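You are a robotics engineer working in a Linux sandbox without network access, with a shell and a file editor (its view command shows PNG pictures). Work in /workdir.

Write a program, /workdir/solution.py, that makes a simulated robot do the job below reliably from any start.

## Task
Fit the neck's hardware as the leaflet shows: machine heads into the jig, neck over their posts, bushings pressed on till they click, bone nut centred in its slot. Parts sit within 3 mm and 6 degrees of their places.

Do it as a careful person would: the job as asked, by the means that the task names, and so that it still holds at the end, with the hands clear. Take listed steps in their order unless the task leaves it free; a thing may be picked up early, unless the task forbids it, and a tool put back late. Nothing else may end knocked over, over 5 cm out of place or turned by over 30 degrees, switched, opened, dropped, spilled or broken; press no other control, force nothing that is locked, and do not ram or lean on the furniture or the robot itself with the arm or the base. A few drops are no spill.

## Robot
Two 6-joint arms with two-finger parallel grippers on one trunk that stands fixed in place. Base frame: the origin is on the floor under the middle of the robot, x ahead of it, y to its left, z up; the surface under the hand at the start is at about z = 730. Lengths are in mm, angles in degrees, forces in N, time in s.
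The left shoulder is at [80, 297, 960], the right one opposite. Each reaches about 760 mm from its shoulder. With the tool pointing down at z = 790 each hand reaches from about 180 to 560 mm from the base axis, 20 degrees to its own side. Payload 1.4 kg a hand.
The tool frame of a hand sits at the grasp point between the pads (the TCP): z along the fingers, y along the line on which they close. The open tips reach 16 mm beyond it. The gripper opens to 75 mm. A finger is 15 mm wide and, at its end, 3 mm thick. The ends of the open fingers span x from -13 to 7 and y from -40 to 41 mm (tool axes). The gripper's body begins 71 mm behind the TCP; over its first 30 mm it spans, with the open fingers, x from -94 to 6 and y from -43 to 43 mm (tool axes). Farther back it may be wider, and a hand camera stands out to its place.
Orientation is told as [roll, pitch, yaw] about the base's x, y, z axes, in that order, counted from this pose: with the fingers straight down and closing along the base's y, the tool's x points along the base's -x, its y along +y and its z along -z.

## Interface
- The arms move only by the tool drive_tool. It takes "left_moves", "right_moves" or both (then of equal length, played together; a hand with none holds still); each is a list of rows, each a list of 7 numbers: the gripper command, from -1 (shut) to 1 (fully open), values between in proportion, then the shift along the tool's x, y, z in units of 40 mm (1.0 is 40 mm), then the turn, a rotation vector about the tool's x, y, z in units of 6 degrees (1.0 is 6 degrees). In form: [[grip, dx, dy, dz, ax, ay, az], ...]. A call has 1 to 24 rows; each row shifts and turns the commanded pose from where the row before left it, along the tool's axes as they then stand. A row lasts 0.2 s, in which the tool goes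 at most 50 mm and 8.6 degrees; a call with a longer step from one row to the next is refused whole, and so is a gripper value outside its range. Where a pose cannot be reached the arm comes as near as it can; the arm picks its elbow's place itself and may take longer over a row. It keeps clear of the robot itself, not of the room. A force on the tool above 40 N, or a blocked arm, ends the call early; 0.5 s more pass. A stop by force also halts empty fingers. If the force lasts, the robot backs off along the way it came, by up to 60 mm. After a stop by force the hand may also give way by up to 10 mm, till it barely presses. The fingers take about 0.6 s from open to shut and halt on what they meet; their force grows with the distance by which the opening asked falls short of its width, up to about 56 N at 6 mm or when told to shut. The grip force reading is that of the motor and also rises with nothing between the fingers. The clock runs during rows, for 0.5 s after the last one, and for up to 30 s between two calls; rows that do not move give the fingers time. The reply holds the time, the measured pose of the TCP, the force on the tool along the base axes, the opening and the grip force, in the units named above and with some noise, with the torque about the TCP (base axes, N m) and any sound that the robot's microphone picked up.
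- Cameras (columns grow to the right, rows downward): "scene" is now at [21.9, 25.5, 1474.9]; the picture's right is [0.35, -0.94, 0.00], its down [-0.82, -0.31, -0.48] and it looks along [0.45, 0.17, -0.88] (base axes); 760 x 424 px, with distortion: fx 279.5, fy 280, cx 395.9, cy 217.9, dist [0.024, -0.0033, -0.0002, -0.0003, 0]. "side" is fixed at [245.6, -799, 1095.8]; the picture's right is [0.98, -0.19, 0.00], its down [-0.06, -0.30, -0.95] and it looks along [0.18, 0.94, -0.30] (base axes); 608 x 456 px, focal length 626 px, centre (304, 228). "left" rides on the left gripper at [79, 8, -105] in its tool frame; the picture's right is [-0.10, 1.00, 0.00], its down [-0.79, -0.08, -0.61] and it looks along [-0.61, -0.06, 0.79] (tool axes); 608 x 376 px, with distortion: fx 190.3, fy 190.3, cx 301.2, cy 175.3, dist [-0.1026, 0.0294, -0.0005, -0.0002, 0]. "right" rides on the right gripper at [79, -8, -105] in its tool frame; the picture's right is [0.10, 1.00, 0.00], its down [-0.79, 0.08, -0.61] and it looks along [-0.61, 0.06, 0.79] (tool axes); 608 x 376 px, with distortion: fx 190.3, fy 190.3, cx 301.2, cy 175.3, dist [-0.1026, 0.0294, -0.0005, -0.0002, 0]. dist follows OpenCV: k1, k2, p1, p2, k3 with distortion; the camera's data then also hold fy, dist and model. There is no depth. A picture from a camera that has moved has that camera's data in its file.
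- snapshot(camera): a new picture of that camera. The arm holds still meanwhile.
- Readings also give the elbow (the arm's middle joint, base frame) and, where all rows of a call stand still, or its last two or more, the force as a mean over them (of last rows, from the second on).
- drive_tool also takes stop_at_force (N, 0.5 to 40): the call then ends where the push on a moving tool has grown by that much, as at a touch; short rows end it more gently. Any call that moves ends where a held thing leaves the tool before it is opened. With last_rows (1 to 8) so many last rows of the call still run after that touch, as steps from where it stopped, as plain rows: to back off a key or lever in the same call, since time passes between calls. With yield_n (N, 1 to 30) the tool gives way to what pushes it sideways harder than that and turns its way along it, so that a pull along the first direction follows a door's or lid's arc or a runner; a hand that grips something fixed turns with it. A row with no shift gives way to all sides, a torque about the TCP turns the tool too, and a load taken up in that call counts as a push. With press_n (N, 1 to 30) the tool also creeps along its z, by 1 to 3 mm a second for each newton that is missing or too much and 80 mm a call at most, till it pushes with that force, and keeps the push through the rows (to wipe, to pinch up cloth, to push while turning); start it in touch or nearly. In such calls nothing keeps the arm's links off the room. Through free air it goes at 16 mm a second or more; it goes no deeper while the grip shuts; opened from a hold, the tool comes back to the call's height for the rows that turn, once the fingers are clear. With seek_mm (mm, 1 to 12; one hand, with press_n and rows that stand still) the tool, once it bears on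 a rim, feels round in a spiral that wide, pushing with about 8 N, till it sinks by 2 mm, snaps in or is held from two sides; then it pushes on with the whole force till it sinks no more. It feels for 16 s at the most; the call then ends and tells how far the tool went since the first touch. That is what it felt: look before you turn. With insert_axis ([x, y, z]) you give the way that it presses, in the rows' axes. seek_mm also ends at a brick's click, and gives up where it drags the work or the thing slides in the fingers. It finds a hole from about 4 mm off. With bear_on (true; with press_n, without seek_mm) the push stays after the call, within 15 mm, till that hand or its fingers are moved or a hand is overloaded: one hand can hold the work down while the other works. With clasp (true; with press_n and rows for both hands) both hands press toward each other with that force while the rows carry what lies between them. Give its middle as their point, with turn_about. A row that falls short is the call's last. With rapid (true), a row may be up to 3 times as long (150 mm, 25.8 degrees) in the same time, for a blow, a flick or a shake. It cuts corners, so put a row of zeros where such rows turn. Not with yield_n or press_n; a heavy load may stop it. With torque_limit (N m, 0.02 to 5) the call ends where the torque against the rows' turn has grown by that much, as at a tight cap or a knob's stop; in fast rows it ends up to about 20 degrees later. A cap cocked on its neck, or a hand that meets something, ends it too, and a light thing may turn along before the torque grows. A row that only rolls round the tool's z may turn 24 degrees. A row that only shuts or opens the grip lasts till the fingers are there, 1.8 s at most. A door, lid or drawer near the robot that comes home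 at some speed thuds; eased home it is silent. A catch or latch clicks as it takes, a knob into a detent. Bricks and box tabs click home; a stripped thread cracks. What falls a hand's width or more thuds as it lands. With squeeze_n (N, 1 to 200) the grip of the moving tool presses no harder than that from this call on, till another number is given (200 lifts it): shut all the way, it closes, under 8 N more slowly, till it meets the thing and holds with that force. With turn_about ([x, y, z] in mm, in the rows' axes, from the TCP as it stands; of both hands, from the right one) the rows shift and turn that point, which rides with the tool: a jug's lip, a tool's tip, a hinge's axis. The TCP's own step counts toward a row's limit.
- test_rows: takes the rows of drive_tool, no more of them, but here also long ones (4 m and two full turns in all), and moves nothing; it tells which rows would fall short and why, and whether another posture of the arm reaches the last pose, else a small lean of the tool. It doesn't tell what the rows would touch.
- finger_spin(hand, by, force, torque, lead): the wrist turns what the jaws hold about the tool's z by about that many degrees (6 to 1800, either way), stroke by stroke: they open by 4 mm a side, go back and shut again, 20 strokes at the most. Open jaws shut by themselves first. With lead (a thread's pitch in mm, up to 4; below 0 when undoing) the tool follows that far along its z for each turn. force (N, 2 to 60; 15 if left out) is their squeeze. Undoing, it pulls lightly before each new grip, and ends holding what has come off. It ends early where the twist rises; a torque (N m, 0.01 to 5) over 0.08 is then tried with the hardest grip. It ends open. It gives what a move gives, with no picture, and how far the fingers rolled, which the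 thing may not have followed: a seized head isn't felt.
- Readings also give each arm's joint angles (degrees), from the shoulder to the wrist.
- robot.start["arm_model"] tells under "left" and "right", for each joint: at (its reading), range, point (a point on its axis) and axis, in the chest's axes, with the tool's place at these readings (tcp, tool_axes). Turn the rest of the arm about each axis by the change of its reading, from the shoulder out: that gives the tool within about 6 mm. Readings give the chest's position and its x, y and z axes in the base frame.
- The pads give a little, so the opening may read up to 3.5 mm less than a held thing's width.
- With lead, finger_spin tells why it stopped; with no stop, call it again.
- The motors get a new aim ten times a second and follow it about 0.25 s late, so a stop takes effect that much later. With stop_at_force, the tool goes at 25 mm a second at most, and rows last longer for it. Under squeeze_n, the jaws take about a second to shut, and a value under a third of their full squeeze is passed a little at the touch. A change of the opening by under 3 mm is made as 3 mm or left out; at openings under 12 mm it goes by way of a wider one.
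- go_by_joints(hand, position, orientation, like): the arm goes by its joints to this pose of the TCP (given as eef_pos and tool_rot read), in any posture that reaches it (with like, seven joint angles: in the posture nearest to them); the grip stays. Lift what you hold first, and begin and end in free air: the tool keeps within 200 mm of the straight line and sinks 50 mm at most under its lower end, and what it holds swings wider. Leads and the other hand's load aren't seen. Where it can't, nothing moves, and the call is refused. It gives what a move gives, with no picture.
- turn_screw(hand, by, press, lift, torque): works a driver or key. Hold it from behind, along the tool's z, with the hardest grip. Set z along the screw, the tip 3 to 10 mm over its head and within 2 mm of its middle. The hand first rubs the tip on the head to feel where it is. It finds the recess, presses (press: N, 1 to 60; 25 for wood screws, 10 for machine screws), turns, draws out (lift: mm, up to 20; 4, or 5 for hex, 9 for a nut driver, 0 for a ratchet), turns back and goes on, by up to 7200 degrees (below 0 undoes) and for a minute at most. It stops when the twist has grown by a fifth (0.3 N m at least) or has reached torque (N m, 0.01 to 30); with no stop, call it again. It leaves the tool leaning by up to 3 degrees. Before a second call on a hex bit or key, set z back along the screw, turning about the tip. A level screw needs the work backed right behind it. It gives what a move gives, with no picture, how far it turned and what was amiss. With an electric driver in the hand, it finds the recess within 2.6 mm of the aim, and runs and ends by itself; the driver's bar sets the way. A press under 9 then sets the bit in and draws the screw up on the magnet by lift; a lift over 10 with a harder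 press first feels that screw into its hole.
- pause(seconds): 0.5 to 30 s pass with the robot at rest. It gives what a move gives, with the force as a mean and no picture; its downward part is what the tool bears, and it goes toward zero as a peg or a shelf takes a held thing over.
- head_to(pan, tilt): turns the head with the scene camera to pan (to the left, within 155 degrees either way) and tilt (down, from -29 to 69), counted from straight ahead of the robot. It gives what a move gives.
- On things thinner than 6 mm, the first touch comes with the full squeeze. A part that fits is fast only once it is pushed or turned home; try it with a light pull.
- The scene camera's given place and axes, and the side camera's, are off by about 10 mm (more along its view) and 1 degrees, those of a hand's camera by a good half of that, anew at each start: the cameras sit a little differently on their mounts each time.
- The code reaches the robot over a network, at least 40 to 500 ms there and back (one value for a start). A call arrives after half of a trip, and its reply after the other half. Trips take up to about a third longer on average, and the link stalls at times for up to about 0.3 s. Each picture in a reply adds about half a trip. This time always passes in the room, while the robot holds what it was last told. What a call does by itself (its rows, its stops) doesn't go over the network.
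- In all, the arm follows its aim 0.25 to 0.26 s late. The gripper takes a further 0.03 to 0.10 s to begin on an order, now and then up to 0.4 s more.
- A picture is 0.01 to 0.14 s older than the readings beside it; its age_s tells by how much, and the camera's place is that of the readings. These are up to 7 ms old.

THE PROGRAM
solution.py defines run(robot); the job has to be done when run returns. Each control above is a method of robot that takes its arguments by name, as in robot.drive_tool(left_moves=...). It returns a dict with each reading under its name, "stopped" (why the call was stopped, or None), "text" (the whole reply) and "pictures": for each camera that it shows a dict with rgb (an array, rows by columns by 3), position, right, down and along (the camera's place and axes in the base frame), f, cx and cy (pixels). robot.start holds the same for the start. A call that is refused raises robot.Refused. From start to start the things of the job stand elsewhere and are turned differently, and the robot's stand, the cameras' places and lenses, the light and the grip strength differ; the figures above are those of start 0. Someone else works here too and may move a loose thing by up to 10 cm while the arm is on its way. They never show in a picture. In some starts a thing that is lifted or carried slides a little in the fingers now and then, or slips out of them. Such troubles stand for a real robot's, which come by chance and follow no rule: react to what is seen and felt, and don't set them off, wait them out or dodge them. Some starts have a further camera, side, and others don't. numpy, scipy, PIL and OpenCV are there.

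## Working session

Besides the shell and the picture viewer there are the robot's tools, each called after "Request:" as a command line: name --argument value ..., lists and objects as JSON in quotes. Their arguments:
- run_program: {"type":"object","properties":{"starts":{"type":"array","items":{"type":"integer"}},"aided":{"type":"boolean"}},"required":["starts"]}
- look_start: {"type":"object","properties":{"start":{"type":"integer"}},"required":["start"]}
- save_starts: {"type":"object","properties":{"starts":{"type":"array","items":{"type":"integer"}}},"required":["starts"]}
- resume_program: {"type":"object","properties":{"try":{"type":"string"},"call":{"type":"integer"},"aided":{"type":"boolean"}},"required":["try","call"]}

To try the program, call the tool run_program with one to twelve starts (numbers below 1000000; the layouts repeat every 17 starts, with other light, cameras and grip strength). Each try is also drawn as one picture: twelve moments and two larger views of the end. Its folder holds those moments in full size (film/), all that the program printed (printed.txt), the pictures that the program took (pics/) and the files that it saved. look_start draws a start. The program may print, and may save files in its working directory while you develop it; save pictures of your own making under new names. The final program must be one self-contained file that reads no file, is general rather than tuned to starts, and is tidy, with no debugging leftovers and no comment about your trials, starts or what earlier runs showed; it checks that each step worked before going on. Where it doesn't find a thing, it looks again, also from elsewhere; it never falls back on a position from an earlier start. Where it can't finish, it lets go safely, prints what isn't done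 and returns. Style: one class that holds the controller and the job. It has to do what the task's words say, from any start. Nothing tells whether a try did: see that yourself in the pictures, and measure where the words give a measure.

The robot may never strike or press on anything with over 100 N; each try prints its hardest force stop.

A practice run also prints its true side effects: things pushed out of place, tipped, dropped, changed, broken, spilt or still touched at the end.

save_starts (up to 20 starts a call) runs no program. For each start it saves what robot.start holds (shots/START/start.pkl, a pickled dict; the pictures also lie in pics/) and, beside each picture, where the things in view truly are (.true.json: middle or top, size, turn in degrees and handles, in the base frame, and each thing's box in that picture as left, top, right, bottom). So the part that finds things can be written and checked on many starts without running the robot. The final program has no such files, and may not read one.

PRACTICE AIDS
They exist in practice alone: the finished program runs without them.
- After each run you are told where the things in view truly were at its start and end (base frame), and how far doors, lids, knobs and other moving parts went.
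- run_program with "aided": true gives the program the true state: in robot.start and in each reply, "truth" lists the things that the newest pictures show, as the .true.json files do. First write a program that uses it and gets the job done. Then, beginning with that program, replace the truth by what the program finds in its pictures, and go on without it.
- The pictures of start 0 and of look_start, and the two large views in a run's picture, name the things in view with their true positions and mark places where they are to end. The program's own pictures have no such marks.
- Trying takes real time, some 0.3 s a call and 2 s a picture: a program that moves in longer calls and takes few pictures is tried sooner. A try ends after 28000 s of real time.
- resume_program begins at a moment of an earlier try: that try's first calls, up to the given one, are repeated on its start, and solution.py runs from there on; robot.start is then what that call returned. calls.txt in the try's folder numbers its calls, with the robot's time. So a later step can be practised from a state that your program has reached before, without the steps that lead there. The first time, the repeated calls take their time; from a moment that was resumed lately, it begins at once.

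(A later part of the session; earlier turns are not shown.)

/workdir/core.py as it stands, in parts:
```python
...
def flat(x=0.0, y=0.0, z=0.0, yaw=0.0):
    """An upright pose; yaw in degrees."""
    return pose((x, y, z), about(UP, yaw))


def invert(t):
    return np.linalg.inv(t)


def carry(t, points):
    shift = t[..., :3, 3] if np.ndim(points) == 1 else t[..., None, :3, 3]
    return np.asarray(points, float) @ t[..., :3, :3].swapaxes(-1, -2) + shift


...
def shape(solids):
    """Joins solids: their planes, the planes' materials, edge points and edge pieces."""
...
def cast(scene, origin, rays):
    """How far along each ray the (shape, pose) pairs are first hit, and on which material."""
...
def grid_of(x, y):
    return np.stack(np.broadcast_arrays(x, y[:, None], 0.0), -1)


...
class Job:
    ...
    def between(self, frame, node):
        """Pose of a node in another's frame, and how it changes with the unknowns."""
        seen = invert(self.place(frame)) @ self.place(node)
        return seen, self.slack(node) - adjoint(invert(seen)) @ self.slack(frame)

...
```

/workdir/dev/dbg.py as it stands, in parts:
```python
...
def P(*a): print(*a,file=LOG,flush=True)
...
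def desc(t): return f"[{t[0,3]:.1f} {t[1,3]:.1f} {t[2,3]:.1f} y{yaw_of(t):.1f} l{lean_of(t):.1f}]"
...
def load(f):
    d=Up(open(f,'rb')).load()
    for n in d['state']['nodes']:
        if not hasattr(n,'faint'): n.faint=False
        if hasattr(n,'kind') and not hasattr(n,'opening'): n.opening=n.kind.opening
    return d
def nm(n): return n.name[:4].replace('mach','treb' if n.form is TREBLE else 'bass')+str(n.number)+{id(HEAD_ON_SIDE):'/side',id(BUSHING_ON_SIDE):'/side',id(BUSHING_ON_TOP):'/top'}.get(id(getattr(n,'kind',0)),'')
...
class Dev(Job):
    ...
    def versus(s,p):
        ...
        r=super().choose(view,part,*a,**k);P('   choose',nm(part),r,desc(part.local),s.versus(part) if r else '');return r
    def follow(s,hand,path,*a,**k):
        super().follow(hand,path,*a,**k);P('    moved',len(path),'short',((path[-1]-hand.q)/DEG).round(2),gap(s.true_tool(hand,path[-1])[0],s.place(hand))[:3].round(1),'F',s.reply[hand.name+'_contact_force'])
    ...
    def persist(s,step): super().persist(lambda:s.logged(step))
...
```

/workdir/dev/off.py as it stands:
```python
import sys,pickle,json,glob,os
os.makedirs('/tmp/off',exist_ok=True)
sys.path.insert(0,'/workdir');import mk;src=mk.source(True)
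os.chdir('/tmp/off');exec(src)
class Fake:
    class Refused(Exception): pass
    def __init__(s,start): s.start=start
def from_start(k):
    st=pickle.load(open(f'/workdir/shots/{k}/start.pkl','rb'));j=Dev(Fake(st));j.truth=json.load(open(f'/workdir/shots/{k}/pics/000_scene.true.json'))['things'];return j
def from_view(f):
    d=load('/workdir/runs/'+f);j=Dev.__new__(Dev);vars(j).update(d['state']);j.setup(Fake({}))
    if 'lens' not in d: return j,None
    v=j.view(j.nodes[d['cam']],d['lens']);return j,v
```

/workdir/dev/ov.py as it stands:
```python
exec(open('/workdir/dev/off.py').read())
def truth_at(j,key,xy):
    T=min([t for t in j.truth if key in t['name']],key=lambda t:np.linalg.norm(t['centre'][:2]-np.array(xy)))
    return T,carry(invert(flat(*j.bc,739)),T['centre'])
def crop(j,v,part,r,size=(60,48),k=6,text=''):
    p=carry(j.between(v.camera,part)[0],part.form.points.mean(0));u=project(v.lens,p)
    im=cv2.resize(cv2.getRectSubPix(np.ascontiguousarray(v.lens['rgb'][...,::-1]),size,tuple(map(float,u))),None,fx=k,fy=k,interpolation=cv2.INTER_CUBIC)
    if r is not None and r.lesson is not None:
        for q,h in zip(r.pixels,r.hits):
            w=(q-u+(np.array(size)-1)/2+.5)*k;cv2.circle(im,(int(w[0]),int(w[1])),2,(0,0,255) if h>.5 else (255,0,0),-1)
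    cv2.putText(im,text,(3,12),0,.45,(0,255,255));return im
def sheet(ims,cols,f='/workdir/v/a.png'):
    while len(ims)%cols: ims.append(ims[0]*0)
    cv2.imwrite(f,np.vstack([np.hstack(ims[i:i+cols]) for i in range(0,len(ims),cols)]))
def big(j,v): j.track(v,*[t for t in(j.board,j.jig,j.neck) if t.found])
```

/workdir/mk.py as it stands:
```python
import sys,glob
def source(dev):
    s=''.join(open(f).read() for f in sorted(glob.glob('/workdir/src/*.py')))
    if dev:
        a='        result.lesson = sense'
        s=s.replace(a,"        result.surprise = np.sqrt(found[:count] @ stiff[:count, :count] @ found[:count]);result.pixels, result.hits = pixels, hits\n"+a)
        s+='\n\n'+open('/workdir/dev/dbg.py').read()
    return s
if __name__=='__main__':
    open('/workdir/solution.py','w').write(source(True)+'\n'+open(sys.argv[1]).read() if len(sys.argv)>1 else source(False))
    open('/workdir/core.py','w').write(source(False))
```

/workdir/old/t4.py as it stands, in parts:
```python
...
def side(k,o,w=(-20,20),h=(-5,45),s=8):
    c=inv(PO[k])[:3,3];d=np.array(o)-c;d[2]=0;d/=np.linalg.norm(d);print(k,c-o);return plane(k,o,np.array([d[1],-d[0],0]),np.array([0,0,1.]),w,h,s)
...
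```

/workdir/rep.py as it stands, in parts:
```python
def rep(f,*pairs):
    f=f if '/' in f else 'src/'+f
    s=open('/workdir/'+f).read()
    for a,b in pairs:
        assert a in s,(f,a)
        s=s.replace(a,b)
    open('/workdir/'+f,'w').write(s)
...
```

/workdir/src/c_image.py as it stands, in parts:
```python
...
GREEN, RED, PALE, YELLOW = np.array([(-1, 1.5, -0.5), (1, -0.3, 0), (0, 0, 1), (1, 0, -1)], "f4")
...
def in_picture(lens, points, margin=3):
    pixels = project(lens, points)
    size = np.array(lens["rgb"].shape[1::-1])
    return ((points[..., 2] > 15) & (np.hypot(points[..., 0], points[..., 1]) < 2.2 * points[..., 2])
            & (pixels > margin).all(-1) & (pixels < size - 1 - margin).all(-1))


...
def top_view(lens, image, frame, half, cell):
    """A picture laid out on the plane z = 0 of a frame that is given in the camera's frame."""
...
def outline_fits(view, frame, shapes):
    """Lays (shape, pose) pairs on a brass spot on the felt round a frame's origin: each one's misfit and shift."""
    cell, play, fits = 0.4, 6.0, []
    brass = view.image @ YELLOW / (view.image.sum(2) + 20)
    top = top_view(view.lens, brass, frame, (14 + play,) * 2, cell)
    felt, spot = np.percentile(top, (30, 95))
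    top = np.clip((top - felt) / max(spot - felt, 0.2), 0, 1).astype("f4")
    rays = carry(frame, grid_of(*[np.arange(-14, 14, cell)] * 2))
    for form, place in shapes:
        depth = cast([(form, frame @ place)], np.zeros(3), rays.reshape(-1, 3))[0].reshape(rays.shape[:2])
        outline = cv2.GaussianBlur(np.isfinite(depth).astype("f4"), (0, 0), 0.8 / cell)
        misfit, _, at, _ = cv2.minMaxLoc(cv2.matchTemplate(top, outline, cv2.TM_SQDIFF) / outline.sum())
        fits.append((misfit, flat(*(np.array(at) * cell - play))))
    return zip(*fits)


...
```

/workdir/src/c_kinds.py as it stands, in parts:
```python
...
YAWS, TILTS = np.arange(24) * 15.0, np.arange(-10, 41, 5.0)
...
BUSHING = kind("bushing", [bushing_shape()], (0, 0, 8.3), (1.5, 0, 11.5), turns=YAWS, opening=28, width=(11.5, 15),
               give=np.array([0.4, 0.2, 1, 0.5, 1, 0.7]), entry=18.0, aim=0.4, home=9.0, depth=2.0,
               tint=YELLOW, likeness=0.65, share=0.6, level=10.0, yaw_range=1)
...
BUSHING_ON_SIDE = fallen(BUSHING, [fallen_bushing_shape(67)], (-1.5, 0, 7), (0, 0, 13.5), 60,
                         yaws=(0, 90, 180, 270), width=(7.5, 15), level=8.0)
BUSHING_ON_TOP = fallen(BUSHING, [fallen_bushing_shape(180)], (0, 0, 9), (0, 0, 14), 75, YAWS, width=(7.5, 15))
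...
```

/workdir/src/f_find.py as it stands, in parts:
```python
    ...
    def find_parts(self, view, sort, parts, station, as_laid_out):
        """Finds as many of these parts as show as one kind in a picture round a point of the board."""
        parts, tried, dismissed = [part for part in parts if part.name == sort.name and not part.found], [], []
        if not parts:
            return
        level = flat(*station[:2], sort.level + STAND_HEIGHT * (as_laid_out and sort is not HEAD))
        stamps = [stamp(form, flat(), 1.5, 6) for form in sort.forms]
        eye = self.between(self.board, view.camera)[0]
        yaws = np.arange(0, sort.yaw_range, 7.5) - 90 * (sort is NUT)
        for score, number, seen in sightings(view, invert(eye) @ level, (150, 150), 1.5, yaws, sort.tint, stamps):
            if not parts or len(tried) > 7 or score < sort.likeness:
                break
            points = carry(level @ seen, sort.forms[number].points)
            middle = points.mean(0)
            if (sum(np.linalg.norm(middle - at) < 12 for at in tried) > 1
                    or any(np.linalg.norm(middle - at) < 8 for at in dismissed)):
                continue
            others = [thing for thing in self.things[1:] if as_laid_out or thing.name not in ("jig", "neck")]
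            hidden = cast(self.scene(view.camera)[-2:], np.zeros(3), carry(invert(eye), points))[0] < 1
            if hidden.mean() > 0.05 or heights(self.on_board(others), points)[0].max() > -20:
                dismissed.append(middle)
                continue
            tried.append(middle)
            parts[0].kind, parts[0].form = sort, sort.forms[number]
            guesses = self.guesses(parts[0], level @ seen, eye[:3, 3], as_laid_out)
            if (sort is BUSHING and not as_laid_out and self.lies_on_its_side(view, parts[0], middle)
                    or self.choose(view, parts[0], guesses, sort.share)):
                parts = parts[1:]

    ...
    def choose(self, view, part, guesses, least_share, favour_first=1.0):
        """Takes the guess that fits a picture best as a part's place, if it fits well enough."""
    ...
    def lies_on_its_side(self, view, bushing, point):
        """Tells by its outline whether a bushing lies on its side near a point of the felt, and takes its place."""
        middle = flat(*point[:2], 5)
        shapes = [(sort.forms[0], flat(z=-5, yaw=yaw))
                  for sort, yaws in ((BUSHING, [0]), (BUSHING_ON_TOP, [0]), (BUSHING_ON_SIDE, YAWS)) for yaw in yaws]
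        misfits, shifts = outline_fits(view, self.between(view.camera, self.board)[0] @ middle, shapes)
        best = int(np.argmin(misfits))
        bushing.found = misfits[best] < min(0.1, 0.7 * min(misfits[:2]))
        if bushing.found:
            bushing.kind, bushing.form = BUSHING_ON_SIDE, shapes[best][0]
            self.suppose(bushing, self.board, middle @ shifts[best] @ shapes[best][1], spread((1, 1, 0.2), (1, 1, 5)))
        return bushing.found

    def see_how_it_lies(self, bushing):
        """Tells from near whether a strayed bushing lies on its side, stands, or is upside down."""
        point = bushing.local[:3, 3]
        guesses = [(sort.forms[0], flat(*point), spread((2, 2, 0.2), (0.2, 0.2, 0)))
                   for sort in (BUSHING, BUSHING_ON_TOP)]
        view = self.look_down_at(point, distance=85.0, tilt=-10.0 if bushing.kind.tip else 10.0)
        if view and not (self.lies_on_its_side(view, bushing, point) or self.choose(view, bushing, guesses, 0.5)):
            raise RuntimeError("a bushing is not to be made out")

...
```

```bash
cd /workdir && cat > /tmp/prep.py <<'E'
exec(open('/workdir/dev/ov.py').read())
D=[]
def test(f,all=False):
    j,v=from_view(f);big(j,v)
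    for T in j.truth:
        if 'bushing' not in T['name'] or T['centre'][2]>770: continue
        if not all and T['centre'][2]>750: continue
        c=carry(invert(flat(*j.bc,739)),T['centre']);B=j.between(v.camera,j.board)[0];seen=carry(B,c)
        if not in_picture(v.lens,seen,15) or np.linalg.norm(seen)>260: continue
        frame=B@flat(*c[:2],5);cell=.4
        top=top_view(v.lens,v.image@YELLOW/(v.image.sum(2)+20),frame,(20,20),cell)
        rays=carry(frame,grid_of(*[np.arange(-14,14,cell)]*2))
        M=[np.isfinite(cast([(s.forms[0],frame@flat(z=-5,yaw=y))],np.zeros(3),rays.reshape(-1,3))[0]).reshape(rays.shape[:2]).astype('f4') for s,ys in((BUSHING,[0]),(BUSHING_ON_TOP,[0]),(BUSHING_ON_SIDE,YAWS)) for y in ys]
        D.append((f,T['tilt'],185 if T['centre'][1]>200 else 262,top,M))
for n in [*range(68,72),*range(77,81),*range(86,90)]: test(f'042_start101/im/{n:03d}.pkl')
for n in range(91,95): test(f'035_start5/im/{n:03d}.pkl')
for f in ('035_start1/im/111','035_start1/im/131','035_start1/im/200','035_start12/im/088','035_start5/im/073'): test(f+'.pkl',True)
pickle.dump(D,open('/workdir/v/side.pkl','wb'))
E
python /tmp/prep.py; cat > /tmp/s.py <<'E'
import numpy as np,cv2,pickle
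np.set_printoptions(precision=2,linewidth=200,suppress=True)
D=pickle.load(open('/workdir/v/side.pkl','rb'));Y=np.arange(24)*15
for scale in (.2,.27,None):
  for blur,gain in((.8,1),(.8,1.4),(.6,1.5),(.8,2),(1.1,1.6)):
   for meth in('sq','ncc'):
    R=[]
    for f,tilt,yaw,top,M in D:
        felt,spot=np.percentile(top,(30,95));t=np.clip((top-felt)/(scale or .8*(spot-felt)),0,1).astype('f4');m=[]
        for k in M:
            o=np.minimum(cv2.GaussianBlur(k,(0,0),blur/.4)*gain,1)
            m.append(cv2.matchTemplate(t,o,cv2.TM_SQDIFF).min()/o.sum() if meth=='sq' else 1-cv2.matchTemplate(t,o,cv2.TM_CCOEFF_NORMED).max())
        m=np.array(m);b=m[2:].argmin();far=np.abs((Y-yaw+180)%360-180)>45
        R.append((tilt,m[2+b]/m[:2].min(),m[2:][~far].min()/m[2:][far].min(),m[2+b],m[1]/m[0]))
    R=np.array(R);s=R[R[:,0]==67];u=R[R[:,0]!=67]
    print(scale,blur,gain,meth,'side ratio med/max %.2f %.2f'%(np.median(s[:,1]),s[:,1].max()),'others min %.2f'%u[:,1].min(),'yaw ratio med/max %.2f %.2f'%(np.median(s[:,2]),s[:,2].max()),'misfit max %.3f'%s[:,3].max(),'top/up: top',R[R[:,0]==180,4],'up min %.2f'%R[R[:,0]==0,4].min())
E
python /tmp/s.py
```

```text
0.2 0.8 1 sq side ratio med/max 0.66 1.08 others min 0.76 yaw ratio med/max 1.49 3.59 misfit max 0.054 top/up: top [1.42 2.52 1.94 2.6 ] up min 1.21
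0.2 0.8 1 ncc side ratio med/max 0.63 1.11 others min 0.86 yaw ratio med/max 1.11 2.87 misfit max 0.044 top/up: top [1.39 2.22 1.96 2.36] up min 1.16
0.2 0.8 1.4 sq side ratio med/max 0.53 0.90 others min 0.93 yaw ratio med/max 0.60 1.15 misfit max 0.063 top/up: top [1.54 2.69 2.32 2.85] up min 1.26
0.2 0.8 1.4 ncc side ratio med/max 0.51 0.65 others min 0.93 yaw ratio med/max 0.60 1.10 misfit max 0.038 top/up: top [1.48 2.29 2.33 2.49] up min 1.20
0.2 0.6 1.5 sq side ratio med/max 0.61 0.94 others min 0.91 yaw ratio med/max 0.66 1.22 misfit max 0.077 top/up: top [1.49 2.58 2.2  2.72] up min 1.24
0.2 0.6 1.5 ncc side ratio med/max 0.58 0.74 others min 0.93 yaw ratio med/max 0.64 1.16 misfit max 0.046 top/up: top [1.43 2.19 2.18 2.37] up min 1.18
0.2 0.8 2 sq side ratio med/max 0.42 0.66 others min 0.87 yaw ratio med/max 0.58 0.75 misfit max 0.057 top/up: top [1.61 2.73 2.65 2.89] up min 1.30
0.2 0.8 2 ncc side ratio med/max 0.40 0.63 others min 0.85 yaw ratio med/max 0.53 0.71 misfit max 0.048 top/up: top [1.58 2.31 2.63 2.5 ] up min 1.22
0.2 1.1 1.6 sq side ratio med/max 0.30 0.58 others min 0.88 yaw ratio med/max 0.47 0.73 misfit max 0.048 top/up: top [1.67 2.89 2.81 3.08] up min 1.31
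0.2 1.1 1.6 ncc side ratio med/max 0.31 0.54 others min 0.85 yaw ratio med/max 0.44 0.70 misfit max 0.042 top/up: top [1.65 2.46 2.84 2.69] up min 1.23
0.27 0.8 1 sq side ratio med/max 0.53 0.81 others min 0.91 yaw ratio med/max 0.70 1.04 misfit max 0.061 top/up: top [1.56 2.52 2.43 2.74] up min 1.15
0.27 0.8 1 ncc side ratio med/max 0.53 0.66 others min 0.89 yaw ratio med/max 0.71 1.16 misfit max 0.054 top/up: top [1.49 2.12 2.39 2.3 ] up min 1.19
0.27 0.8 1.4 sq side ratio med/max 0.40 0.74 others min 0.86 yaw ratio med/max 0.51 0.71 misfit max 0.075 top/up: top [1.57 2.43 2.65 2.55] up min 1.13
0.27 0.8 1.4 ncc side ratio med/max 0.40 0.70 others min 0.84 yaw ratio med/max 0.52 0.69 misfit max 0.060 top/up: top [1.49 2.05 2.56 2.19] up min 1.21
0.27 0.6 1.5 sq side ratio med/max 0.49 0.77 others min 0.90 yaw ratio med/max 0.61 0.75 misfit max 0.082 top/up: top [1.49 2.29 2.36 2.39] up min 1.13
0.27 0.6 1.5 ncc side ratio med/max 0.50 0.73 others min 0.88 yaw ratio med/max 0.61 0.74 misfit max 0.064 top/up: top [1.41 1.94 2.26 2.05] up min 1.17
0.27 0.8 2 sq side ratio med/max 0.46 0.74 others min 0.89 yaw ratio med/max 0.55 0.76 misfit max 0.100 top/up: top [1.55 2.24 2.51 2.28] up min 1.08
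0.27 0.8 2 ncc side ratio med/max 0.43 0.72 others min 0.87 yaw ratio med/max 0.54 0.71 misfit max 0.077 top/up: top [1.48 1.95 2.42 2.05] up min 1.11
0.27 1.1 1.6 sq side ratio med/max 0.38 0.71 others min 0.83 yaw ratio med/max 0.48 0.75 misfit max 0.087 top/up: top [1.69 2.48 3.06 2.56] up min 1.08
0.27 1.1 1.6 ncc side ratio med/max 0.37 0.68 others min 0.82 yaw ratio med/max 0.47 0.70 misfit max 0.069 top/up: top [1.61 2.15 2.95 2.28] up min 1.17
None 0.8 1 sq side ratio med/max 0.66 0.86 others min 0.88 yaw ratio med/max 1.00 3.90 misfit max 0.061 top/up: top [1.54 2.39 2.51 2.55] up min 1.26
None 0.8 1 ncc side ratio med/max 0.58 0.68 others min 0.91 yaw ratio med/max 0.88 3.08 misfit max 0.054 top/up: top [1.48 1.98 2.46 2.14] up min 1.18
None 0.8 1.4 sq side ratio med/max 0.51 0.69 others min 0.86 yaw ratio med/max 0.66 1.00 misfit max 0.074 top/up: top [1.59 2.1  2.58 2.13] up min 1.30
None 0.8 1.4 ncc side ratio med/max 0.49 0.64 others min 0.85 yaw ratio med/max 0.64 1.04 misfit max 0.059 top/up: top [1.52 1.83 2.48 1.91] up min 1.21
None 0.6 1.5 sq side ratio med/max 0.62 0.72 others min 0.90 yaw ratio med/max 0.72 1.12 misfit max 0.081 top/up: top [1.52 1.98 2.29 1.99] up min 1.29
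None 0.6 1.5 ncc side ratio med/max 0.59 0.68 others min 0.89 yaw ratio med/max 0.67 1.13 misfit max 0.063 top/up: top [1.44 1.73 2.19 1.79] up min 1.20
None 0.8 2 sq side ratio med/max 0.40 0.71 others min 0.87 yaw ratio med/max 0.53 0.76 misfit max 0.099 top/up: top [1.61 1.86 2.34 1.84] up min 1.13
None 0.8 2 ncc side ratio med/max 0.39 0.70 others min 0.78 yaw ratio med/max 0.53 0.71 misfit max 0.076 top/up: top [1.52 1.71 2.28 1.75] up min 1.14
None 1.1 1.6 sq side ratio med/max 0.30 0.69 others min 0.83 yaw ratio med/max 0.43 0.75 misfit max 0.086 top/up: top [1.73 2.05 2.87 2.05] up min 1.32
None 1.1 1.6 ncc side ratio med/max 0.31 0.66 others min 0.74 yaw ratio med/max 0.44 0.70 misfit max 0.068 top/up: top [1.65 1.87 2.78 1.93] up min 1.25
```

```bash
cd /workdir && python - <<'E'
from rep import *
rep('src/c_image.py',('''    felt, spot = np.percentile(top, (30, 95))
    top = np.clip((top - felt) / max(spot - felt, 0.2), 0, 1).astype("f4")
''','''    top = np.clip((top - np.median(top)) / 0.2, 0, 1)
'''),('''        outline = cv2.GaussianBlur(np.isfinite(depth).astype("f4"), (0, 0), 0.8 / cell)
''','''        outline = np.minimum(cv2.GaussianBlur(np.isfinite(depth).astype("f4"), (0, 0), 1.1 / cell) * 1.6, 1)
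'''))
rep('src/f_find.py',('''            if (sort is BUSHING and not as_laid_out and self.lies_on_its_side(view, parts[0], middle)
                    or self.choose(view, parts[0], guesses, sort.share)):
''','''            if (self.choose(view, parts[0], guesses, sort.share)
                    or sort is BUSHING and not as_laid_out and self.lies_on_its_side(view, parts[0], middle)):
'''),('min(0.1, 0.7 * min','min(0.08, 0.75 * min'),
('(self.lies_on_its_side(view, bushing, point) or self.choose(view, bushing, guesses, 0.5))','(self.choose(view, bushing, guesses, 0.55) or self.lies_on_its_side(view, bushing, point))'))
rep('dev/dbg.py',('''    def follow(s,''','''    def lies_on_its_side(s,view,part,point):
        r=super().lies_on_its_side(view,part,point);P('   outline',nm(part),r,desc(part.local),s.versus(part) if r else point.round());return r
    def follow(s,'''))
E
cat > dev/r2.py <<'E'
CAND={539.7:'041_start101/im/c249.pkl'}
MAXSEARCH=10
MAXTROUBLE=6
_run=run
def run(robot):
    global RESUME
    RESUME=CAND[min(CAND,key=lambda t:abs(t-robot.start['time_s']))];_run(robot)
def script(j):
    j.troubles=j.searches=0
    j.persist(lambda:True);P('FINISHED')
E
python mk.py dev/r2.py; grep -nE "MARK|DROPPED|TROUBLE" runs/035_start5/log.txt | tail -22
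```

```text
832:MARK carry call=385 t=862.4
843:TROUBLE a bushing is not where it was call 388 view 102
844:MARK trouble call=388 t=867.8
852:MARK carry call=391 t=874.0
863:TROUBLE a bushing is not where it was call 394 view 104
864:MARK trouble call=394 t=880.9
872:MARK carry call=398 t=889.3
889:TROUBLE a bushing is not where it was call 405 view 107
890:MARK trouble call=405 t=904.0
898:MARK carry call=409 t=912.0
909:TROUBLE a bushing is not where it was call 413 view 109
910:MARK trouble call=413 t=920.4
918:MARK carry call=416 t=926.1
929:TROUBLE a bushing is not where it was call 419 view 111
930:MARK trouble call=419 t=932.8
962:MARK carry call=428 t=950.1
973:TROUBLE a bushing is not where it was call 432 view 115
974:MARK trouble call=432 t=958.6
982:MARK carry call=436 t=966.3
993:TROUBLE a bushing is not where it was call 440 view 117
994:MARK trouble call=440 t=974.5
1012:MARK end call=440 t=974.5
```

Request:
resume_program --try "041_start101" --call 249 --aided true

```text
start 101: the program ran to its end; ended at 621 s after 40 calls; force stops 0; side effects: none; picture: runs/043_start101/film.png
truly, at the start (base frame, mm): maple guitar neck middle [376.0, 47.0, 765.0], turned -90.0 degrees; treble machine head middle [470.0, -23.0, 757.0], turned -86.0 degrees; treble machine head middle [470.0, -74.0, 757.0], turned -95.0 degrees; treble machine head middle [458.0, -272.0, 757.0], turned -97.0 degrees; bass machine head middle [470.0, -180.0, 757.0], turned -86.0 degrees; bass machine head middle [366.0, -321.0, 757.0], turned 134.0 degrees; bass machine head middle [467.0, -329.0, 752.0], turned 3.0 degrees; bone string nut middle [473.0, 170.0, 752.0], turned -90.0 degrees; brass bushing middle [452.0, 112.0, 752.0], turned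 90.0 degrees; brass bushing middle [452.0, 72.0, 752.0], turned 90.0 degrees; brass bushing middle [452.0, 32.0, 752.0], turned 90.0 degrees; brass bushing middle [494.0, 112.0, 752.0], turned 90.0 degrees; brass bushing middle [494.0, 72.0, 752.0], turned 90.0 degrees; brass bushing middle [494.0, 32.0, 752.0], turned 90.0 degrees; green job board middle [494.0, 50.0, 741.0], turned -90.0 degrees; headstock jig middle [590.0, 56.0, 758.0], turned -90.0 degrees
truly, at the end (base frame, mm): maple guitar neck middle [590.0, 47.0, 777.0], turned -90.0 degrees; treble machine head middle [553.0, -159.0, 772.0], turned -90.0 degrees; treble machine head middle [553.0, -196.0, 772.0], turned -90.0 degrees; treble machine head middle [553.0, -233.0, 772.0], turned -90.0 degrees; bass machine head middle [627.0, -233.0, 772.0], turned -90.0 degrees; bass machine head middle [627.0, -196.0, 772.0], turned -90.0 degrees; bone string nut middle [473.0, 170.0, 752.0], turned -90.0 degrees; brass bushing middle [452.0, 112.0, 752.0], turned 90.0 degrees; brass bushing middle [452.0, 72.0, 752.0], turned 90.0 degrees; brass bushing middle [389.0, 216.0, 744.0], turned 98.0 degrees; brass bushing middle [494.0, 112.0, 752.0], turned 90.0 degrees; brass bushing middle [494.0, 72.0, 752.0], turned 90.0 degrees; brass bushing middle [494.0, 32.0, 752.0], turned 90.0 degrees; green job board middle [494.0, 50.0, 741.0], turned -90.0 degrees; headstock jig middle [590.0, 56.0, 758.0], turned -90.0 degrees; yellow power plug middle [593.0, -499.0, 736.0], turned 92.0 degrees
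truly, parts that move: mailer left front ear turns from 90 (shut) to 0 (open) degrees: -0 at the start, -0 to -0 on the way, -0 at the end
```

```bash
cd /workdir && grep -vE "^    (moved|match boar)" runs/043_start101/log.txt | cut -c1-200; grep -nE "MARK|DROPPED|TROUBLE" runs/035_start5/log.txt | sed -n 12,22p
```

```text
   release bush15 on boar5 [-98.7 166.6 31.5 y15.3 l65.1] w 0.0
    fingers 28 -> 27.6
SEARCH [-98.66 166.55  31.49]
VIEW 68 left t=550.7 call=255 cpu=0 [392.3 213.7 860.2 y-15 t-5]
    match bush15 [0.29] [37.] surp 1.4 [-0.51 -3.39  0.06  0.04 -0.    0.  ]
   choose bush15 False [-93.3 164.5 0.0 y0.0 l0.0] 
   outline bush15/side True [-91.7 164.5 0.0 y-180.0 l0.0] err [ 0.3  0.5 -1. ] true bras [402.0, 214.0, 745.0] y105.0 l67
VIEW 69 left t=555.4 call=258 cpu=2 [395.6 212.9 826.1 y-15 t-5]
    match bush15 [0.27] [43.] surp 1.5 [-2.98 -0.86 -0.01  0.01 -0.04  0.  ]
    match bush15/top [0.3] [36.] surp 0.9 [ 1.75 -0.39  0.01 -0.    0.01 -0.  ]
   choose bush15/top False [-91.7 164.5 0.0 y0.0 l0.0] 
   outline bush15/side True [-91.7 164.5 0.0 y-180.0 l0.0] err [ 0.3  0.5 -1. ] true bras [402.0, 214.0, 745.0] y105.0 l67
MARK stand call=258 t=555.4
STANDUP bush15/side [-91.7 164.5 0.0 y-180.0 l0.0] err [ 0.3  0.5 -1. ] true bras [402.0, 214.0, 745.0] y105.0 l67
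VIEW 70 left t=561.6 call=262 cpu=4 [394.3 214.5 817.5 y-0 t-15]
    match bush15/side [0.76] [22.] surp 0.3 [-0.01 -0.04 -0.01  0.02 -0.12  1.11]
      bush15/side True [-91.7 164.6 -0.0 y-178.9 l0.1] err [ 0.3  0.6 -1. ] true bras [402.0, 214.0, 745.0] y105.0 l67
VIEW 71 left t=565.2 call=264 cpu=5 [401.2 213.3 779.7 y1 t-12]
    match bush15/side [0.89] [19.] surp 0.4 [ 0.03 -0.18 -0.02  0.05  0.03  1.02]
      bush15/side True [-91.7 164.7 -0.0 y-177.9 l0.1] err [ 0.3  0.7 -1. ] true bras [402.0, 214.0, 745.0] y105.0 l67
    trim 2.6 -> [ 0.25 -0.84] yaw 0.65 2 kicks [1.1 1.2 1.2 1.1 1.4 1.4]
   in hand bush15/side [-0.38 -0.11  1.13]
    fingers 0 -> 12.7
VIEW 72 left t=579.1 call=271 cpu=6 [393.2 215.2 779.4 y1 t-15]
SETDOWN bush15/side [392.8 215.5 778.8 y1 t-15]
VIEW 73 left t=591.0 call=276 cpu=8 [363.4 219.2 780.8 y-17 t45]
   release bush15/side on boar5 [-99.7 166.5 3.2 y165.3 l60.5] w 12.7
    fingers 28 -> 27.7
   set down [368.4 219.9 787.6 y-16 t47]
SEARCH [-99.69 166.5    3.17]
VIEW 74 left t=614.3 call=285 cpu=9 [391.9 214.0 859.9 y-15 t-5]
    match bush15 [1.] [38.] surp 0.1 [-0.23  0.12 -0.02 -0.01 -0.01 -0.  ]
    match bush15 [1.] [38.] surp 0.1 [-0.23  0.12 -0.02 -0.01 -0.01 -0.  ]
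   choose bush15 True [-105.1 166.1 0.0 y0.0 l0.0] err [-0.1  0.1  0. ] true bras [389.0, 216.0, 744.0] y98.0 l0
VIEW 75 left t=621.1 call=289 cpu=11 [359.2 221.3 821.1 y-15 t10]
    match bush15 [0.96] [41.] surp 0.3 [-0.18  0.56 -0.04  0.   -0.02 -0.  ]
    match bush15/top [0.66] [40.] surp 1.2 [ 2.49  0.01  0.04  0.   -0.01 -0.  ]
    match bush15 [0.96] [41.] surp 0.3 [-0.18  0.56 -0.04  0.   -0.02 -0.  ]
   choose bush15 True [-105.2 166.6 0.0 y-0.0 l0.0] err [-0.2  0.6  0. ] true bras [389.0, 216.0, 744.0] y98.0 l0
FINISHED
MARK end call=289 t=621.1
cpu 12.143517068000001 {'drive_tool': array([20.  , 34.47]), 'test_rows': array([6.  , 3.76]), 'snapshot': array([8.  , 5.59]), 'pause': array([6.  , 4.08])}
579:DROPPED bush18 row 9 [40.0 -154.0 77.3 y-15.9 l0.2]
580:TROUBLE dropped call 271 view 72
581:MARK trouble call=271 t=613.0
593:MARK carry call=276 t=620.9
635:MARK press call=297 t=671.0
649:MARK carry call=305 t=688.9
690:MARK press call=326 t=736.9
704:MARK carry call=334 t=755.5
726:DROPPED bush16 row 13 [74.0 -206.0 79.5 y-30.7 l0.1]
727:TROUBLE dropped call 349 view 90
728:MARK trouble call=349 t=787.4
```

```bash
cd /workdir && sed -i "s|^CAND=.*|CAND={539.7:'041_start101/im/c249.pkl',787.4:'035_start5/im/c349.pkl'}|" dev/r2.py && python mk.py dev/r2.py
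```

```text
(no output)
```

Request:
resume_program --try "035_start5" --call 349 --aided true

```text
start 5: the program ran to its end; ended at 1082 s after 137 calls; force stops 1, the hardest at 40 N; side effects: none; picture: runs/044_start5/film.png
truly, at the start (base frame, mm): maple guitar neck middle [326.0, 97.0, 765.0], turned -90.0 degrees; treble machine head middle [420.0, 27.0, 757.0], turned -86.0 degrees; treble machine head middle [420.0, -24.0, 757.0], turned -95.0 degrees; treble machine head middle [420.0, -79.0, 757.0], turned -88.0 degrees; bass machine head middle [420.0, -130.0, 757.0], turned -86.0 degrees; bass machine head middle [420.0, -185.0, 757.0], turned -95.0 degrees; bass machine head middle [416.0, -267.0, 757.0], turned 98.0 degrees; bone string nut middle [423.0, 220.0, 752.0], turned -90.0 degrees; brass bushing middle [402.0, 162.0, 752.0], turned 90.0 degrees; brass bushing middle [402.0, 122.0, 752.0], turned 90.0 degrees; brass bushing middle [402.0, 82.0, 752.0], turned 90.0 degrees; brass bushing middle [444.0, 162.0, 752.0], turned 90.0 degrees; brass bushing middle [444.0, 122.0, 752.0], turned 90.0 degrees; brass bushing middle [444.0, 82.0, 752.0], turned 90.0 degrees; green job board middle [444.0, 100.0, 741.0], turned -90.0 degrees; headstock jig middle [540.0, 106.0, 758.0], turned -90.0 degrees
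truly, at the end (base frame, mm): maple guitar neck middle [540.0, 97.0, 777.0], turned -90.0 degrees; treble machine head middle [503.0, -145.0, 772.0], turned -90.0 degrees; treble machine head middle [503.0, -182.0, 772.0], turned -90.0 degrees; treble machine head middle [503.0, -108.0, 772.0], turned -90.0 degrees; bass machine head middle [577.0, -108.0, 772.0], turned -90.0 degrees; bass machine head middle [577.0, -145.0, 772.0], turned -90.0 degrees; bass machine head middle [577.0, -182.0, 772.0], turned -91.0 degrees; bone string nut middle [423.0, 220.0, 752.0], turned -90.0 degrees; brass bushing middle [402.0, 162.0, 752.0], turned 90.0 degrees; brass bushing middle [375.0, -143.0, 744.0], turned 144.0 degrees; brass bushing middle [561.0, -180.0, 778.0], turned 49.0 degrees; brass bushing middle [444.0, 162.0, 752.0], turned 90.0 degrees; brass bushing middle [561.0, -143.0, 778.0], turned 61.0 degrees; brass bushing middle [561.0, -106.0, 778.0], turned 61.0 degrees; green job board middle [444.0, 100.0, 741.0], turned -90.0 degrees; headstock jig middle [540.0, 106.0, 758.0], turned -90.0 degrees
```

```bash
cd /workdir && grep -vE "^    (moved|match boar)" runs/044_start5/log.txt | cut -c1-200
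```

```text
   release bush16 on boar5 [74.0 -206.0 79.5 y-30.7 l0.1] w 0.0
    fingers 28 -> 27.9
SEARCH [  74.02 -205.98   79.49]
VIEW 91 right t=797.9 call=355 cpu=0 [493.3 -107.7 858.2 y30 t10]
    match bush16 [0.68] [33.] surp 0.8 [ 1.48  1.44  0.03 -0.01  0.01 -0.  ]
    match bush16 [0.68] [33.] surp 0.8 [ 1.48  1.44  0.03 -0.01  0.01 -0.  ]
   choose bush16 True [44.9 -148.1 0.0 y-0.0 l0.0] err [-1.1 -3.1  0. ] true bras [490.0, -45.0, 744.0] y-28.0 l180
VIEW 92 right t=803.1 call=358 cpu=2 [461.7 -49.5 819.7 y30 t15]
    match bush16 [0.39] [34.] surp 0.5 [-0.31  1.06  0.01 -0.01 -0.01 -0.  ]
    match bush16/top [0.89] [35.] surp 1.5 [ 1.64  2.49  0.04 -0.03  0.02 -0.  ]
    match bush16/top [0.89] [35.] surp 1.5 [ 1.64  2.49  0.04 -0.03  0.02 -0.  ]
   choose bush16/top True [46.5 -145.6 0.1 y-0.0 l0.0] err [ 0.5 -0.6  0.1] true bras [490.0, -45.0, 744.0] y-28.0 l180
MARK stand call=358 t=803.1
STANDUP bush16/top [46.5 -145.6 0.1 y-0.0 l0.0] err [ 0.5 -0.6  0.1] true bras [490.0, -45.0, 744.0] y-28.0 l180
VIEW 93 right t=811.8 call=362 cpu=3 [476.0 -38.7 817.2 y16 t40]
    match bush16/top [0.91] [41.] surp 0.5 [ 0.17  0.15  0.03 -0.02  0.04 -0.  ]
      bush16/top True [46.6 -145.5 0.1 y-0.0 l0.0] err [ 0.6 -0.5  0.1] true bras [490.0, -45.0, 744.0] y-28.0 l180
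VIEW 94 right t=817.7 call=365 cpu=5 [480.0 -35.6 776.7 y15 t42]
    match bush16/top [0.83] [31.] surp 0.4 [ 0.1   0.01  0.04 -0.02  0.03  0.  ]
      bush16/top True [46.7 -145.5 0.1 y-0.0 l0.0] err [ 0.7 -0.5  0.1] true bras [490.0, -45.0, 744.0] y-28.0 l180
    trim 0.7 -> [ 0.62 -0.13] yaw 0.01 0 kicks [1.3 1.  1.  0.9 1.3 1.2]
VIEW 95 right t=824.1 call=368 cpu=6 [483.1 -33.8 781.5 y15 t43]
    match bush16/top [0.86] [32.] surp 0.5 [ 0.15 -0.11  0.01  0.03  0.05  0.01]
      bush16/top True [46.7 -145.5 0.1 y-0.0 l0.0] err [ 0.7 -0.5  0.1] true bras [490.0, -45.0, 744.0] y-28.0 l180
    trim 1.7 -> [-0.66  0.27] yaw 0.10 6 kicks [1.3 1.  1.  2.4 1.3 1.2]
   in hand bush16/top [ 0.27 -1.24 -0.03]
   !! stopped in row 1 (right hand): the force on the tool passed its limit at 40 N (the readings are from after the stop); the commanded pose is now the measured one ['stopped in row 1 (right hand): 
    fingers 0 -> 0.0
   release bush16/top on boar5 [48.5 -144.6 6.8 y-0.0 l0.6] w 0.0
    fingers 28 -> 27.9
SEARCH [  48.46 -144.61    6.83]
VIEW 96 right t=849.9 call=381 cpu=7 [453.3 -51.8 850.4 y30 t14]
    match bush16 [0.66] [31.] surp 0.9 [ 1.97  1.21  0.03  0.01 -0.    0.  ]
    match bush16 [0.66] [31.] surp 0.9 [ 1.97  1.21  0.03  0.01 -0.    0.  ]
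   choose bush16 True [48.3 -145.4 0.0 y-0.0 l0.0] err [-2.7 -2.4  0. ] true bras [495.0, -43.0, 744.0] y-25.0 l180
VIEW 97 right t=855.3 call=384 cpu=8 [463.3 -50.7 818.8 y30 t14]
    match bush16 [0.38] [35.] surp 0.2 [ 0.41  0.27  0.01  0.   -0.01  0.  ]
    match bush16/top [0.91] [30.] surp 1.6 [ 2.5   1.88  0.04 -0.02  0.03 -0.  ]
    match bush16/top [0.91] [30.] surp 1.6 [ 2.5   1.88  0.04 -0.02  0.03 -0.  ]
   choose bush16/top True [50.7 -143.6 0.1 y-0.0 l0.0] err [-0.3 -0.6  0.1] true bras [495.0, -43.0, 744.0] y-25.0 l180
MARK stand call=384 t=855.3
STANDUP bush16/top [50.7 -143.6 0.1 y-0.0 l0.0] err [-0.3 -0.6  0.1] true bras [495.0, -43.0, 744.0] y-25.0 l180
VIEW 98 right t=861.6 call=387 cpu=9 [475.0 -38.5 809.1 y1 t39]
    match bush16/top [0.87] [37.] surp 0.6 [ 0.28 -0.06  0.03  0.    0.04 -0.  ]
      bush16/top True [50.9 -143.6 0.1 y-0.0 l0.0] err [-0.1 -0.6  0.1] true bras [495.0, -43.0, 744.0] y-25.0 l180
VIEW 99 right t=867.6 call=390 cpu=10 [483.9 -32.4 774.9 y-0 t42]
    match bush16/top [0.81] [30.] surp 0.4 [ 0.11 -0.09  0.04  0.01  0.02  0.01]
      bush16/top True [51.0 -143.7 0.1 y0.0 l0.0] err [-0.  -0.7  0.1] true bras [495.0, -43.0, 744.0] y-25.0 l180
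    trim 0.3 -> [0.15 0.24] yaw -0.09 0 kicks [1.3 1.  1.  2.4 1.3 1.2]
   in hand bush16/top [1.35 0.46 0.7 ]
    fingers 0 -> 8.0
VIEW 100 right t=876.0 call=394 cpu=11 [479.7 -34.5 778.4 y1 t40]
SETDOWN bush16/top [480.0 -34.5 778.5 y1 t40]
VIEW 101 right t=888.8 call=399 cpu=13 [391.6 -236.0 787.8 y-30 t-35]
   release bush16/top on boar5 [-60.6 -333.8 6.4 y-34.1 l75.1] w 8.0
    fingers 28 -> 27.9
   set down [389.0 -235.5 777.7 y-31 t-36]
SEARCH [ -60.58 -333.84    6.84]
VIEW 102 right t=907.9 call=407 cpu=14 [389.3 -223.8 859.5 y15 t-5]
    match bush16 [0.35] [37.] surp 0.8 [-2.04  0.4  -0.02 -0.01 -0.03 -0.  ]
   choose bush16 False [-53.7 -338.9 0.0 y0.0 l0.0] 
   outline bush16 False [-53.7 -338.9 0.0 y0.0 l0.0] [ -54. -339.   15.]
VIEW 103 right t=912.0 call=410 cpu=15 [415.7 -210.4 858.3 y15 t-6]
    match bush16 [0.39] [37.] surp 0.9 [-2.33  0.4  -0.02 -0.01 -0.03 -0.  ]
   choose bush16 False [-53.1 -338.5 0.0 y0.0 l0.0] 
   outline bush16 False [-53.1 -338.5 0.0 y0.0 l0.0] [ -53. -339.   15.]
VIEW 104 right t=917.7 call=413 cpu=17 [339.4 -285.4 859.9 y0 t-5]
    match bush16 [0.47] [30.] surp 0.5 [ 0.2   1.16 -0.04 -0.   -0.01 -0.  ]
   choose bush16 False [-55.1 -339.5 0.0 y0.0 l0.0] 
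   outline bush16/side True [-53.5 -338.3 0.0 y-45.0 l0.0] err [-1.5 -0.3 -1. ] true bras [392.0, -238.0, 745.0] y-165.0 l67
VIEW 105 right t=923.3 call=416 cpu=18 [398.3 -228.4 820.7 y15 t-10]
    match bush16 [0.34] [41.] surp 0.5 [-0.94 -0.3  -0.02  0.   -0.02 -0.  ]
    match bush16/top [0.57] [37.] surp 0.5 [0.9  0.42 0.01 0.   0.01 0.  ]
    match bush16/top [0.57] [37.] surp 0.5 [0.9  0.42 0.01 0.   0.01 0.  ]
   choose bush16/top True [-52.6 -337.9 0.0 y-0.0 l0.0] err [-0.6  0.1 -1. ] true bras [392.0, -238.0, 745.0] y-165.0 l67
MARK stand call=416 t=923.3
STANDUP bush16/top [-52.6 -337.9 0.0 y-0.0 l0.0] err [-0.6  0.1 -1. ] true bras [392.0, -238.0, 745.0] y-165.0 l67
VIEW 106 right t=933.0 call=420 cpu=19 [383.0 -234.5 820.4 y17 t43]
    match bush16/top [0.31] [45.] surp 1.7 [ 1.03  0.12  0.25 -0.01  0.19  0.06]
    match bush16/top [0.48] [45.] surp 0.7 [ 2.58  1.22  0.03 -0.   -0.02  0.  ]
      bush16/top False [-52.6 -337.9 0.0 y-0.0 l0.0] err [-0.6  0.1 -1. ] true bras [392.0, -238.0, 745.0] y-165.0 l67
    match bush16/top [0.31] [45.] surp 1.7 [ 1.03  0.12  0.25 -0.01  0.19  0.06]
    match bush16/top [0.52] [44.] surp 0.3 [ 2.68  1.28  0.01 -0.01 -0.03  1.56]
      bush16/top False [-52.6 -337.9 0.0 y-0.0 l0.0] err [-0.6  0.1 -1. ] true bras [392.0, -238.0, 745.0] y-165.0 l67
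SEARCH [ -52.65 -337.91    0.  ]
VIEW 107 right t=942.9 call=424 cpu=21 [397.2 -228.6 856.7 y15 t-5]
    match bush16 [0.28] [36.] surp 0.8 [-1.6  -1.25 -0.02  0.01 -0.02 -0.  ]
   choose bush16 False [-53.3 -338.4 0.0 y0.0 l0.0] 
   outline bush16/side True [-52.9 -338.8 0.0 y-30.0 l0.0] err [-0.9 -0.8 -1. ] true bras [392.0, -238.0, 745.0] y-165.0 l67
VIEW 108 right t=948.2 call=427 cpu=23 [399.9 -228.9 821.4 y15 t-10]
    match bush16 [0.27] [41.] surp 1.1 [-2.1   0.27 -0.02 -0.01 -0.04 -0.  ]
    match bush16/top [0.57] [37.] surp 0.5 [ 0.28  0.99 -0.   -0.    0.    0.  ]
    match bush16/top [0.57] [37.] surp 0.5 [ 0.28  0.99 -0.   -0.    0.    0.  ]
   choose bush16/top True [-52.6 -337.9 0.0 y0.0 l0.0] err [-0.6  0.1 -1. ] true bras [392.0, -238.0, 745.0] y-165.0 l67
MARK stand call=427 t=948.2
STANDUP bush16/top [-52.6 -337.9 0.0 y0.0 l0.0] err [-0.6  0.1 -1. ] true bras [392.0, -238.0, 745.0] y-165.0 l67
VIEW 109 right t=958.0 call=431 cpu=24 [376.0 -233.9 815.4 y16 t42]
    match bush16/top [0.22] [43.] surp 1.0 [ 0.64 -0.15  0.11  0.03  0.1   0.04]
    match bush16/top [0.4] [43.] surp 0.6 [ 1.84  1.33  0.02 -0.   -0.02  0.  ]
      bush16/top False [-52.6 -337.9 0.0 y0.0 l0.0] err [-0.6  0.1 -1. ] true bras [392.0, -238.0, 745.0] y-165.0 l67
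    match bush16/top [0.22] [43.] surp 1.0 [ 0.64 -0.15  0.11  0.03  0.1   0.04]
    match bush16/top [0.39] [39.] surp 0.4 [ 3.37  1.1   0.01 -0.01 -0.02  0.67]
      bush16/top False [-52.6 -337.9 0.0 y0.0 l0.0] err [-0.6  0.1 -1. ] true bras [392.0, -238.0, 745.0] y-165.0 l67
VIEW 110 right t=962.9 call=433 cpu=25 [385.3 -232.2 773.3 y16 t45]
    match bush16/top [0.32] [32.] surp 1.2 [ 0.64 -0.19  0.4   0.02  0.23  0.05]
    match bush16/top [0.43] [31.] surp 1.0 [3.54 1.56 0.18 0.   0.04 0.18]
      bush16/top False [-52.6 -337.8 0.0 y0.0 l0.0] err [-0.6  0.2 -1. ] true bras [392.0, -238.0, 745.0] y-165.0 l67
    match bush16/top [0.32] [32.] surp 1.2 [ 0.64 -0.19  0.4   0.02  0.23  0.05]
    match bush16/top [0.4] [34.] surp 0.5 [ 3.4   2.45  0.04 -0.02 -0.01  1.08]
      bush16/top False [-52.6 -337.8 0.0 y0.0 l0.0] err [-0.6  0.2 -1. ] true bras [392.0, -238.0, 745.0] y-165.0 l67
    trim 4.3 -> [-0.04 -0.03] yaw 0.27 3 kicks [1.2 0.9 1.  1.9 1.3 1.2]
   in hand bush16/top [-0.1   0.4  -0.62]
    fingers 0 -> 9.0
VIEW 111 right t=977.7 call=440 cpu=26 [384.1 -232.2 780.7 y16 t44]
SETDOWN bush16/top [383.3 -231.6 781.1 y16 t44]
VIEW 112 right t=989.9 call=445 cpu=27 [396.2 -233.3 786.0 y-29 t-31]
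   release bush16/top on boar5 [-61.9 -330.8 7.5 y-77.7 l75.4] w 9.0
    fingers 28 -> 28.1
   set down [385.9 -232.1 780.3 y-30 t-34]
SEARCH [ -61.94 -330.8     6.81]
VIEW 113 right t=1008.7 call=453 cpu=28 [385.8 -219.5 857.9 y15 t-6]
    match bush16 [0.35] [36.] surp 1.5 [ 3.29 -1.92  0.02  0.02  0.04  0.  ]
   choose bush16 False [-55.1 -332.8 0.0 y0.0 l0.0] 
   outline bush16 False [-55.1 -332.8 0.0 y0.0 l0.0] [ -55. -333.   15.]
VIEW 114 right t=1013.0 call=456 cpu=30 [417.7 -209.9 857.8 y15 t-5]
    match bush16 [0.33] [36.] surp 0.8 [-2.08 -0.44 -0.02  0.   -0.03 -0.  ]
   choose bush16 False [-56.1 -332.5 0.0 y0.0 l0.0] 
   outline bush16/side True [-55.3 -332.5 0.0 y-120.0 l0.0] err [ 0.7  0.5 -2. ] true bras [388.0, -233.0, 746.0] y148.0 l90
VIEW 115 right t=1018.4 call=459 cpu=32 [397.1 -223.0 822.5 y15 t-10]
    match bush16 [0.32] [41.] surp 1.4 [ 2.72 -0.79  0.02  0.02  0.05  0.  ]
    match bush16/top [0.51] [36.] surp 0.7 [ 1.03  0.91  0.01 -0.01  0.    0.  ]
   choose bush16/top False [-55.3 -332.5 0.0 y0.0 l0.0] 
   outline bush16/side True [-54.5 -332.1 0.0 y-120.0 l0.0] err [ 1.5  0.9 -2. ] true bras [388.0, -233.0, 746.0] y148.0 l90
MARK stand call=459 t=1018.4
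STANDUP bush16/side [-54.5 -332.1 0.0 y-120.0 l0.0] err [ 1.5  0.9 -2. ] true bras [388.0, -233.0, 746.0] y148.0 l90
VIEW 116 right t=1025.5 call=462 cpu=33 [383.6 -222.4 812.0 y61 t-15]
    match bush16/side [0.9] [17.] surp 0.6 [ 0.49 -0.36 -0.03  0.04  0.12 -1.21]
      bush16/side True [-55.0 -332.3 -0.0 y-121.2 l0.1] err [ 1.   0.6 -2. ] true bras [388.0, -233.0, 746.0] y148.0 l90
VIEW 117 right t=1029.3 call=464 cpu=34 [397.4 -215.5 778.6 y59 t-12]
    match bush16/side [0.92] [19.] surp 0.6 [ 0.21 -0.13 -0.03  0.01  0.08 -1.18]
      bush16/side True [-55.2 -332.5 -0.0 y-122.4 l0.2] err [ 0.8  0.5 -2. ] true bras [388.0, -233.0, 746.0] y148.0 l90
    trim 2.5 -> [-0.6   0.56] yaw 0.89 1 kicks [1.2 0.9 1.  1.9 1.3 1.5]
   in hand bush16/side [0.28 0.96 1.29]
    fingers 0 -> 12.6
VIEW 118 right t=1040.8 call=469 cpu=35 [387.3 -220.7 777.8 y59 t-16]
SETDOWN bush16/side [387.4 -221.2 777.4 y59 t-16]
VIEW 119 right t=1050.6 call=473 cpu=37 [363.9 -138.7 781.8 y33 t44]
   release bush16/side on boar5 [-60.0 -239.1 3.0 y-150.0 l60.2] w 12.6
    fingers 28 -> 27.5
   set down [369.0 -137.4 789.2 y32 t46]
SEARCH [ -59.97 -239.08    3.17]
VIEW 120 right t=1074.1 call=482 cpu=37 [386.7 -125.4 858.4 y30 t-5]
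    match bush16 [1.] [37.] surp 0.3 [-0.45 -0.47 -0.01  0.01 -0.01  0.  ]
    match bush16 [1.] [37.] surp 0.3 [-0.45 -0.47 -0.01  0.01 -0.01  0.  ]
   choose bush16 True [-68.6 -243.1 0.0 y-0.0 l0.0] err [ 0.4 -0.1  0. ] true bras [375.0, -143.0, 744.0] y144.0 l0
VIEW 121 right t=1081.5 call=486 cpu=39 [357.3 -143.4 822.2 y30 t10]
    match bush16 [0.99] [39.] surp 0.3 [-0.29 -0.55 -0.03  0.02 -0.01  0.  ]
    match bush16/top [0.65] [35.] surp 1.1 [ 2.08  0.95  0.05  0.02  0.   -0.  ]
    match bush16 [0.99] [39.] surp 0.3 [-0.29 -0.55 -0.03  0.02 -0.01  0.  ]
   choose bush16 True [-68.9 -243.6 0.0 y-0.0 l0.0] err [ 0.1 -0.6  0. ] true bras [375.0, -143.0, 744.0] y144.0 l0
FINISHED
MARK end call=486 t=1081.5
cpu 40.631079109000005 {'drive_tool': array([ 73.  , 119.05]), 'test_rows': array([23., 17.]), 'snapshot': array([31.  , 24.01]), 'pause': array([10.  ,  7.23])}
```

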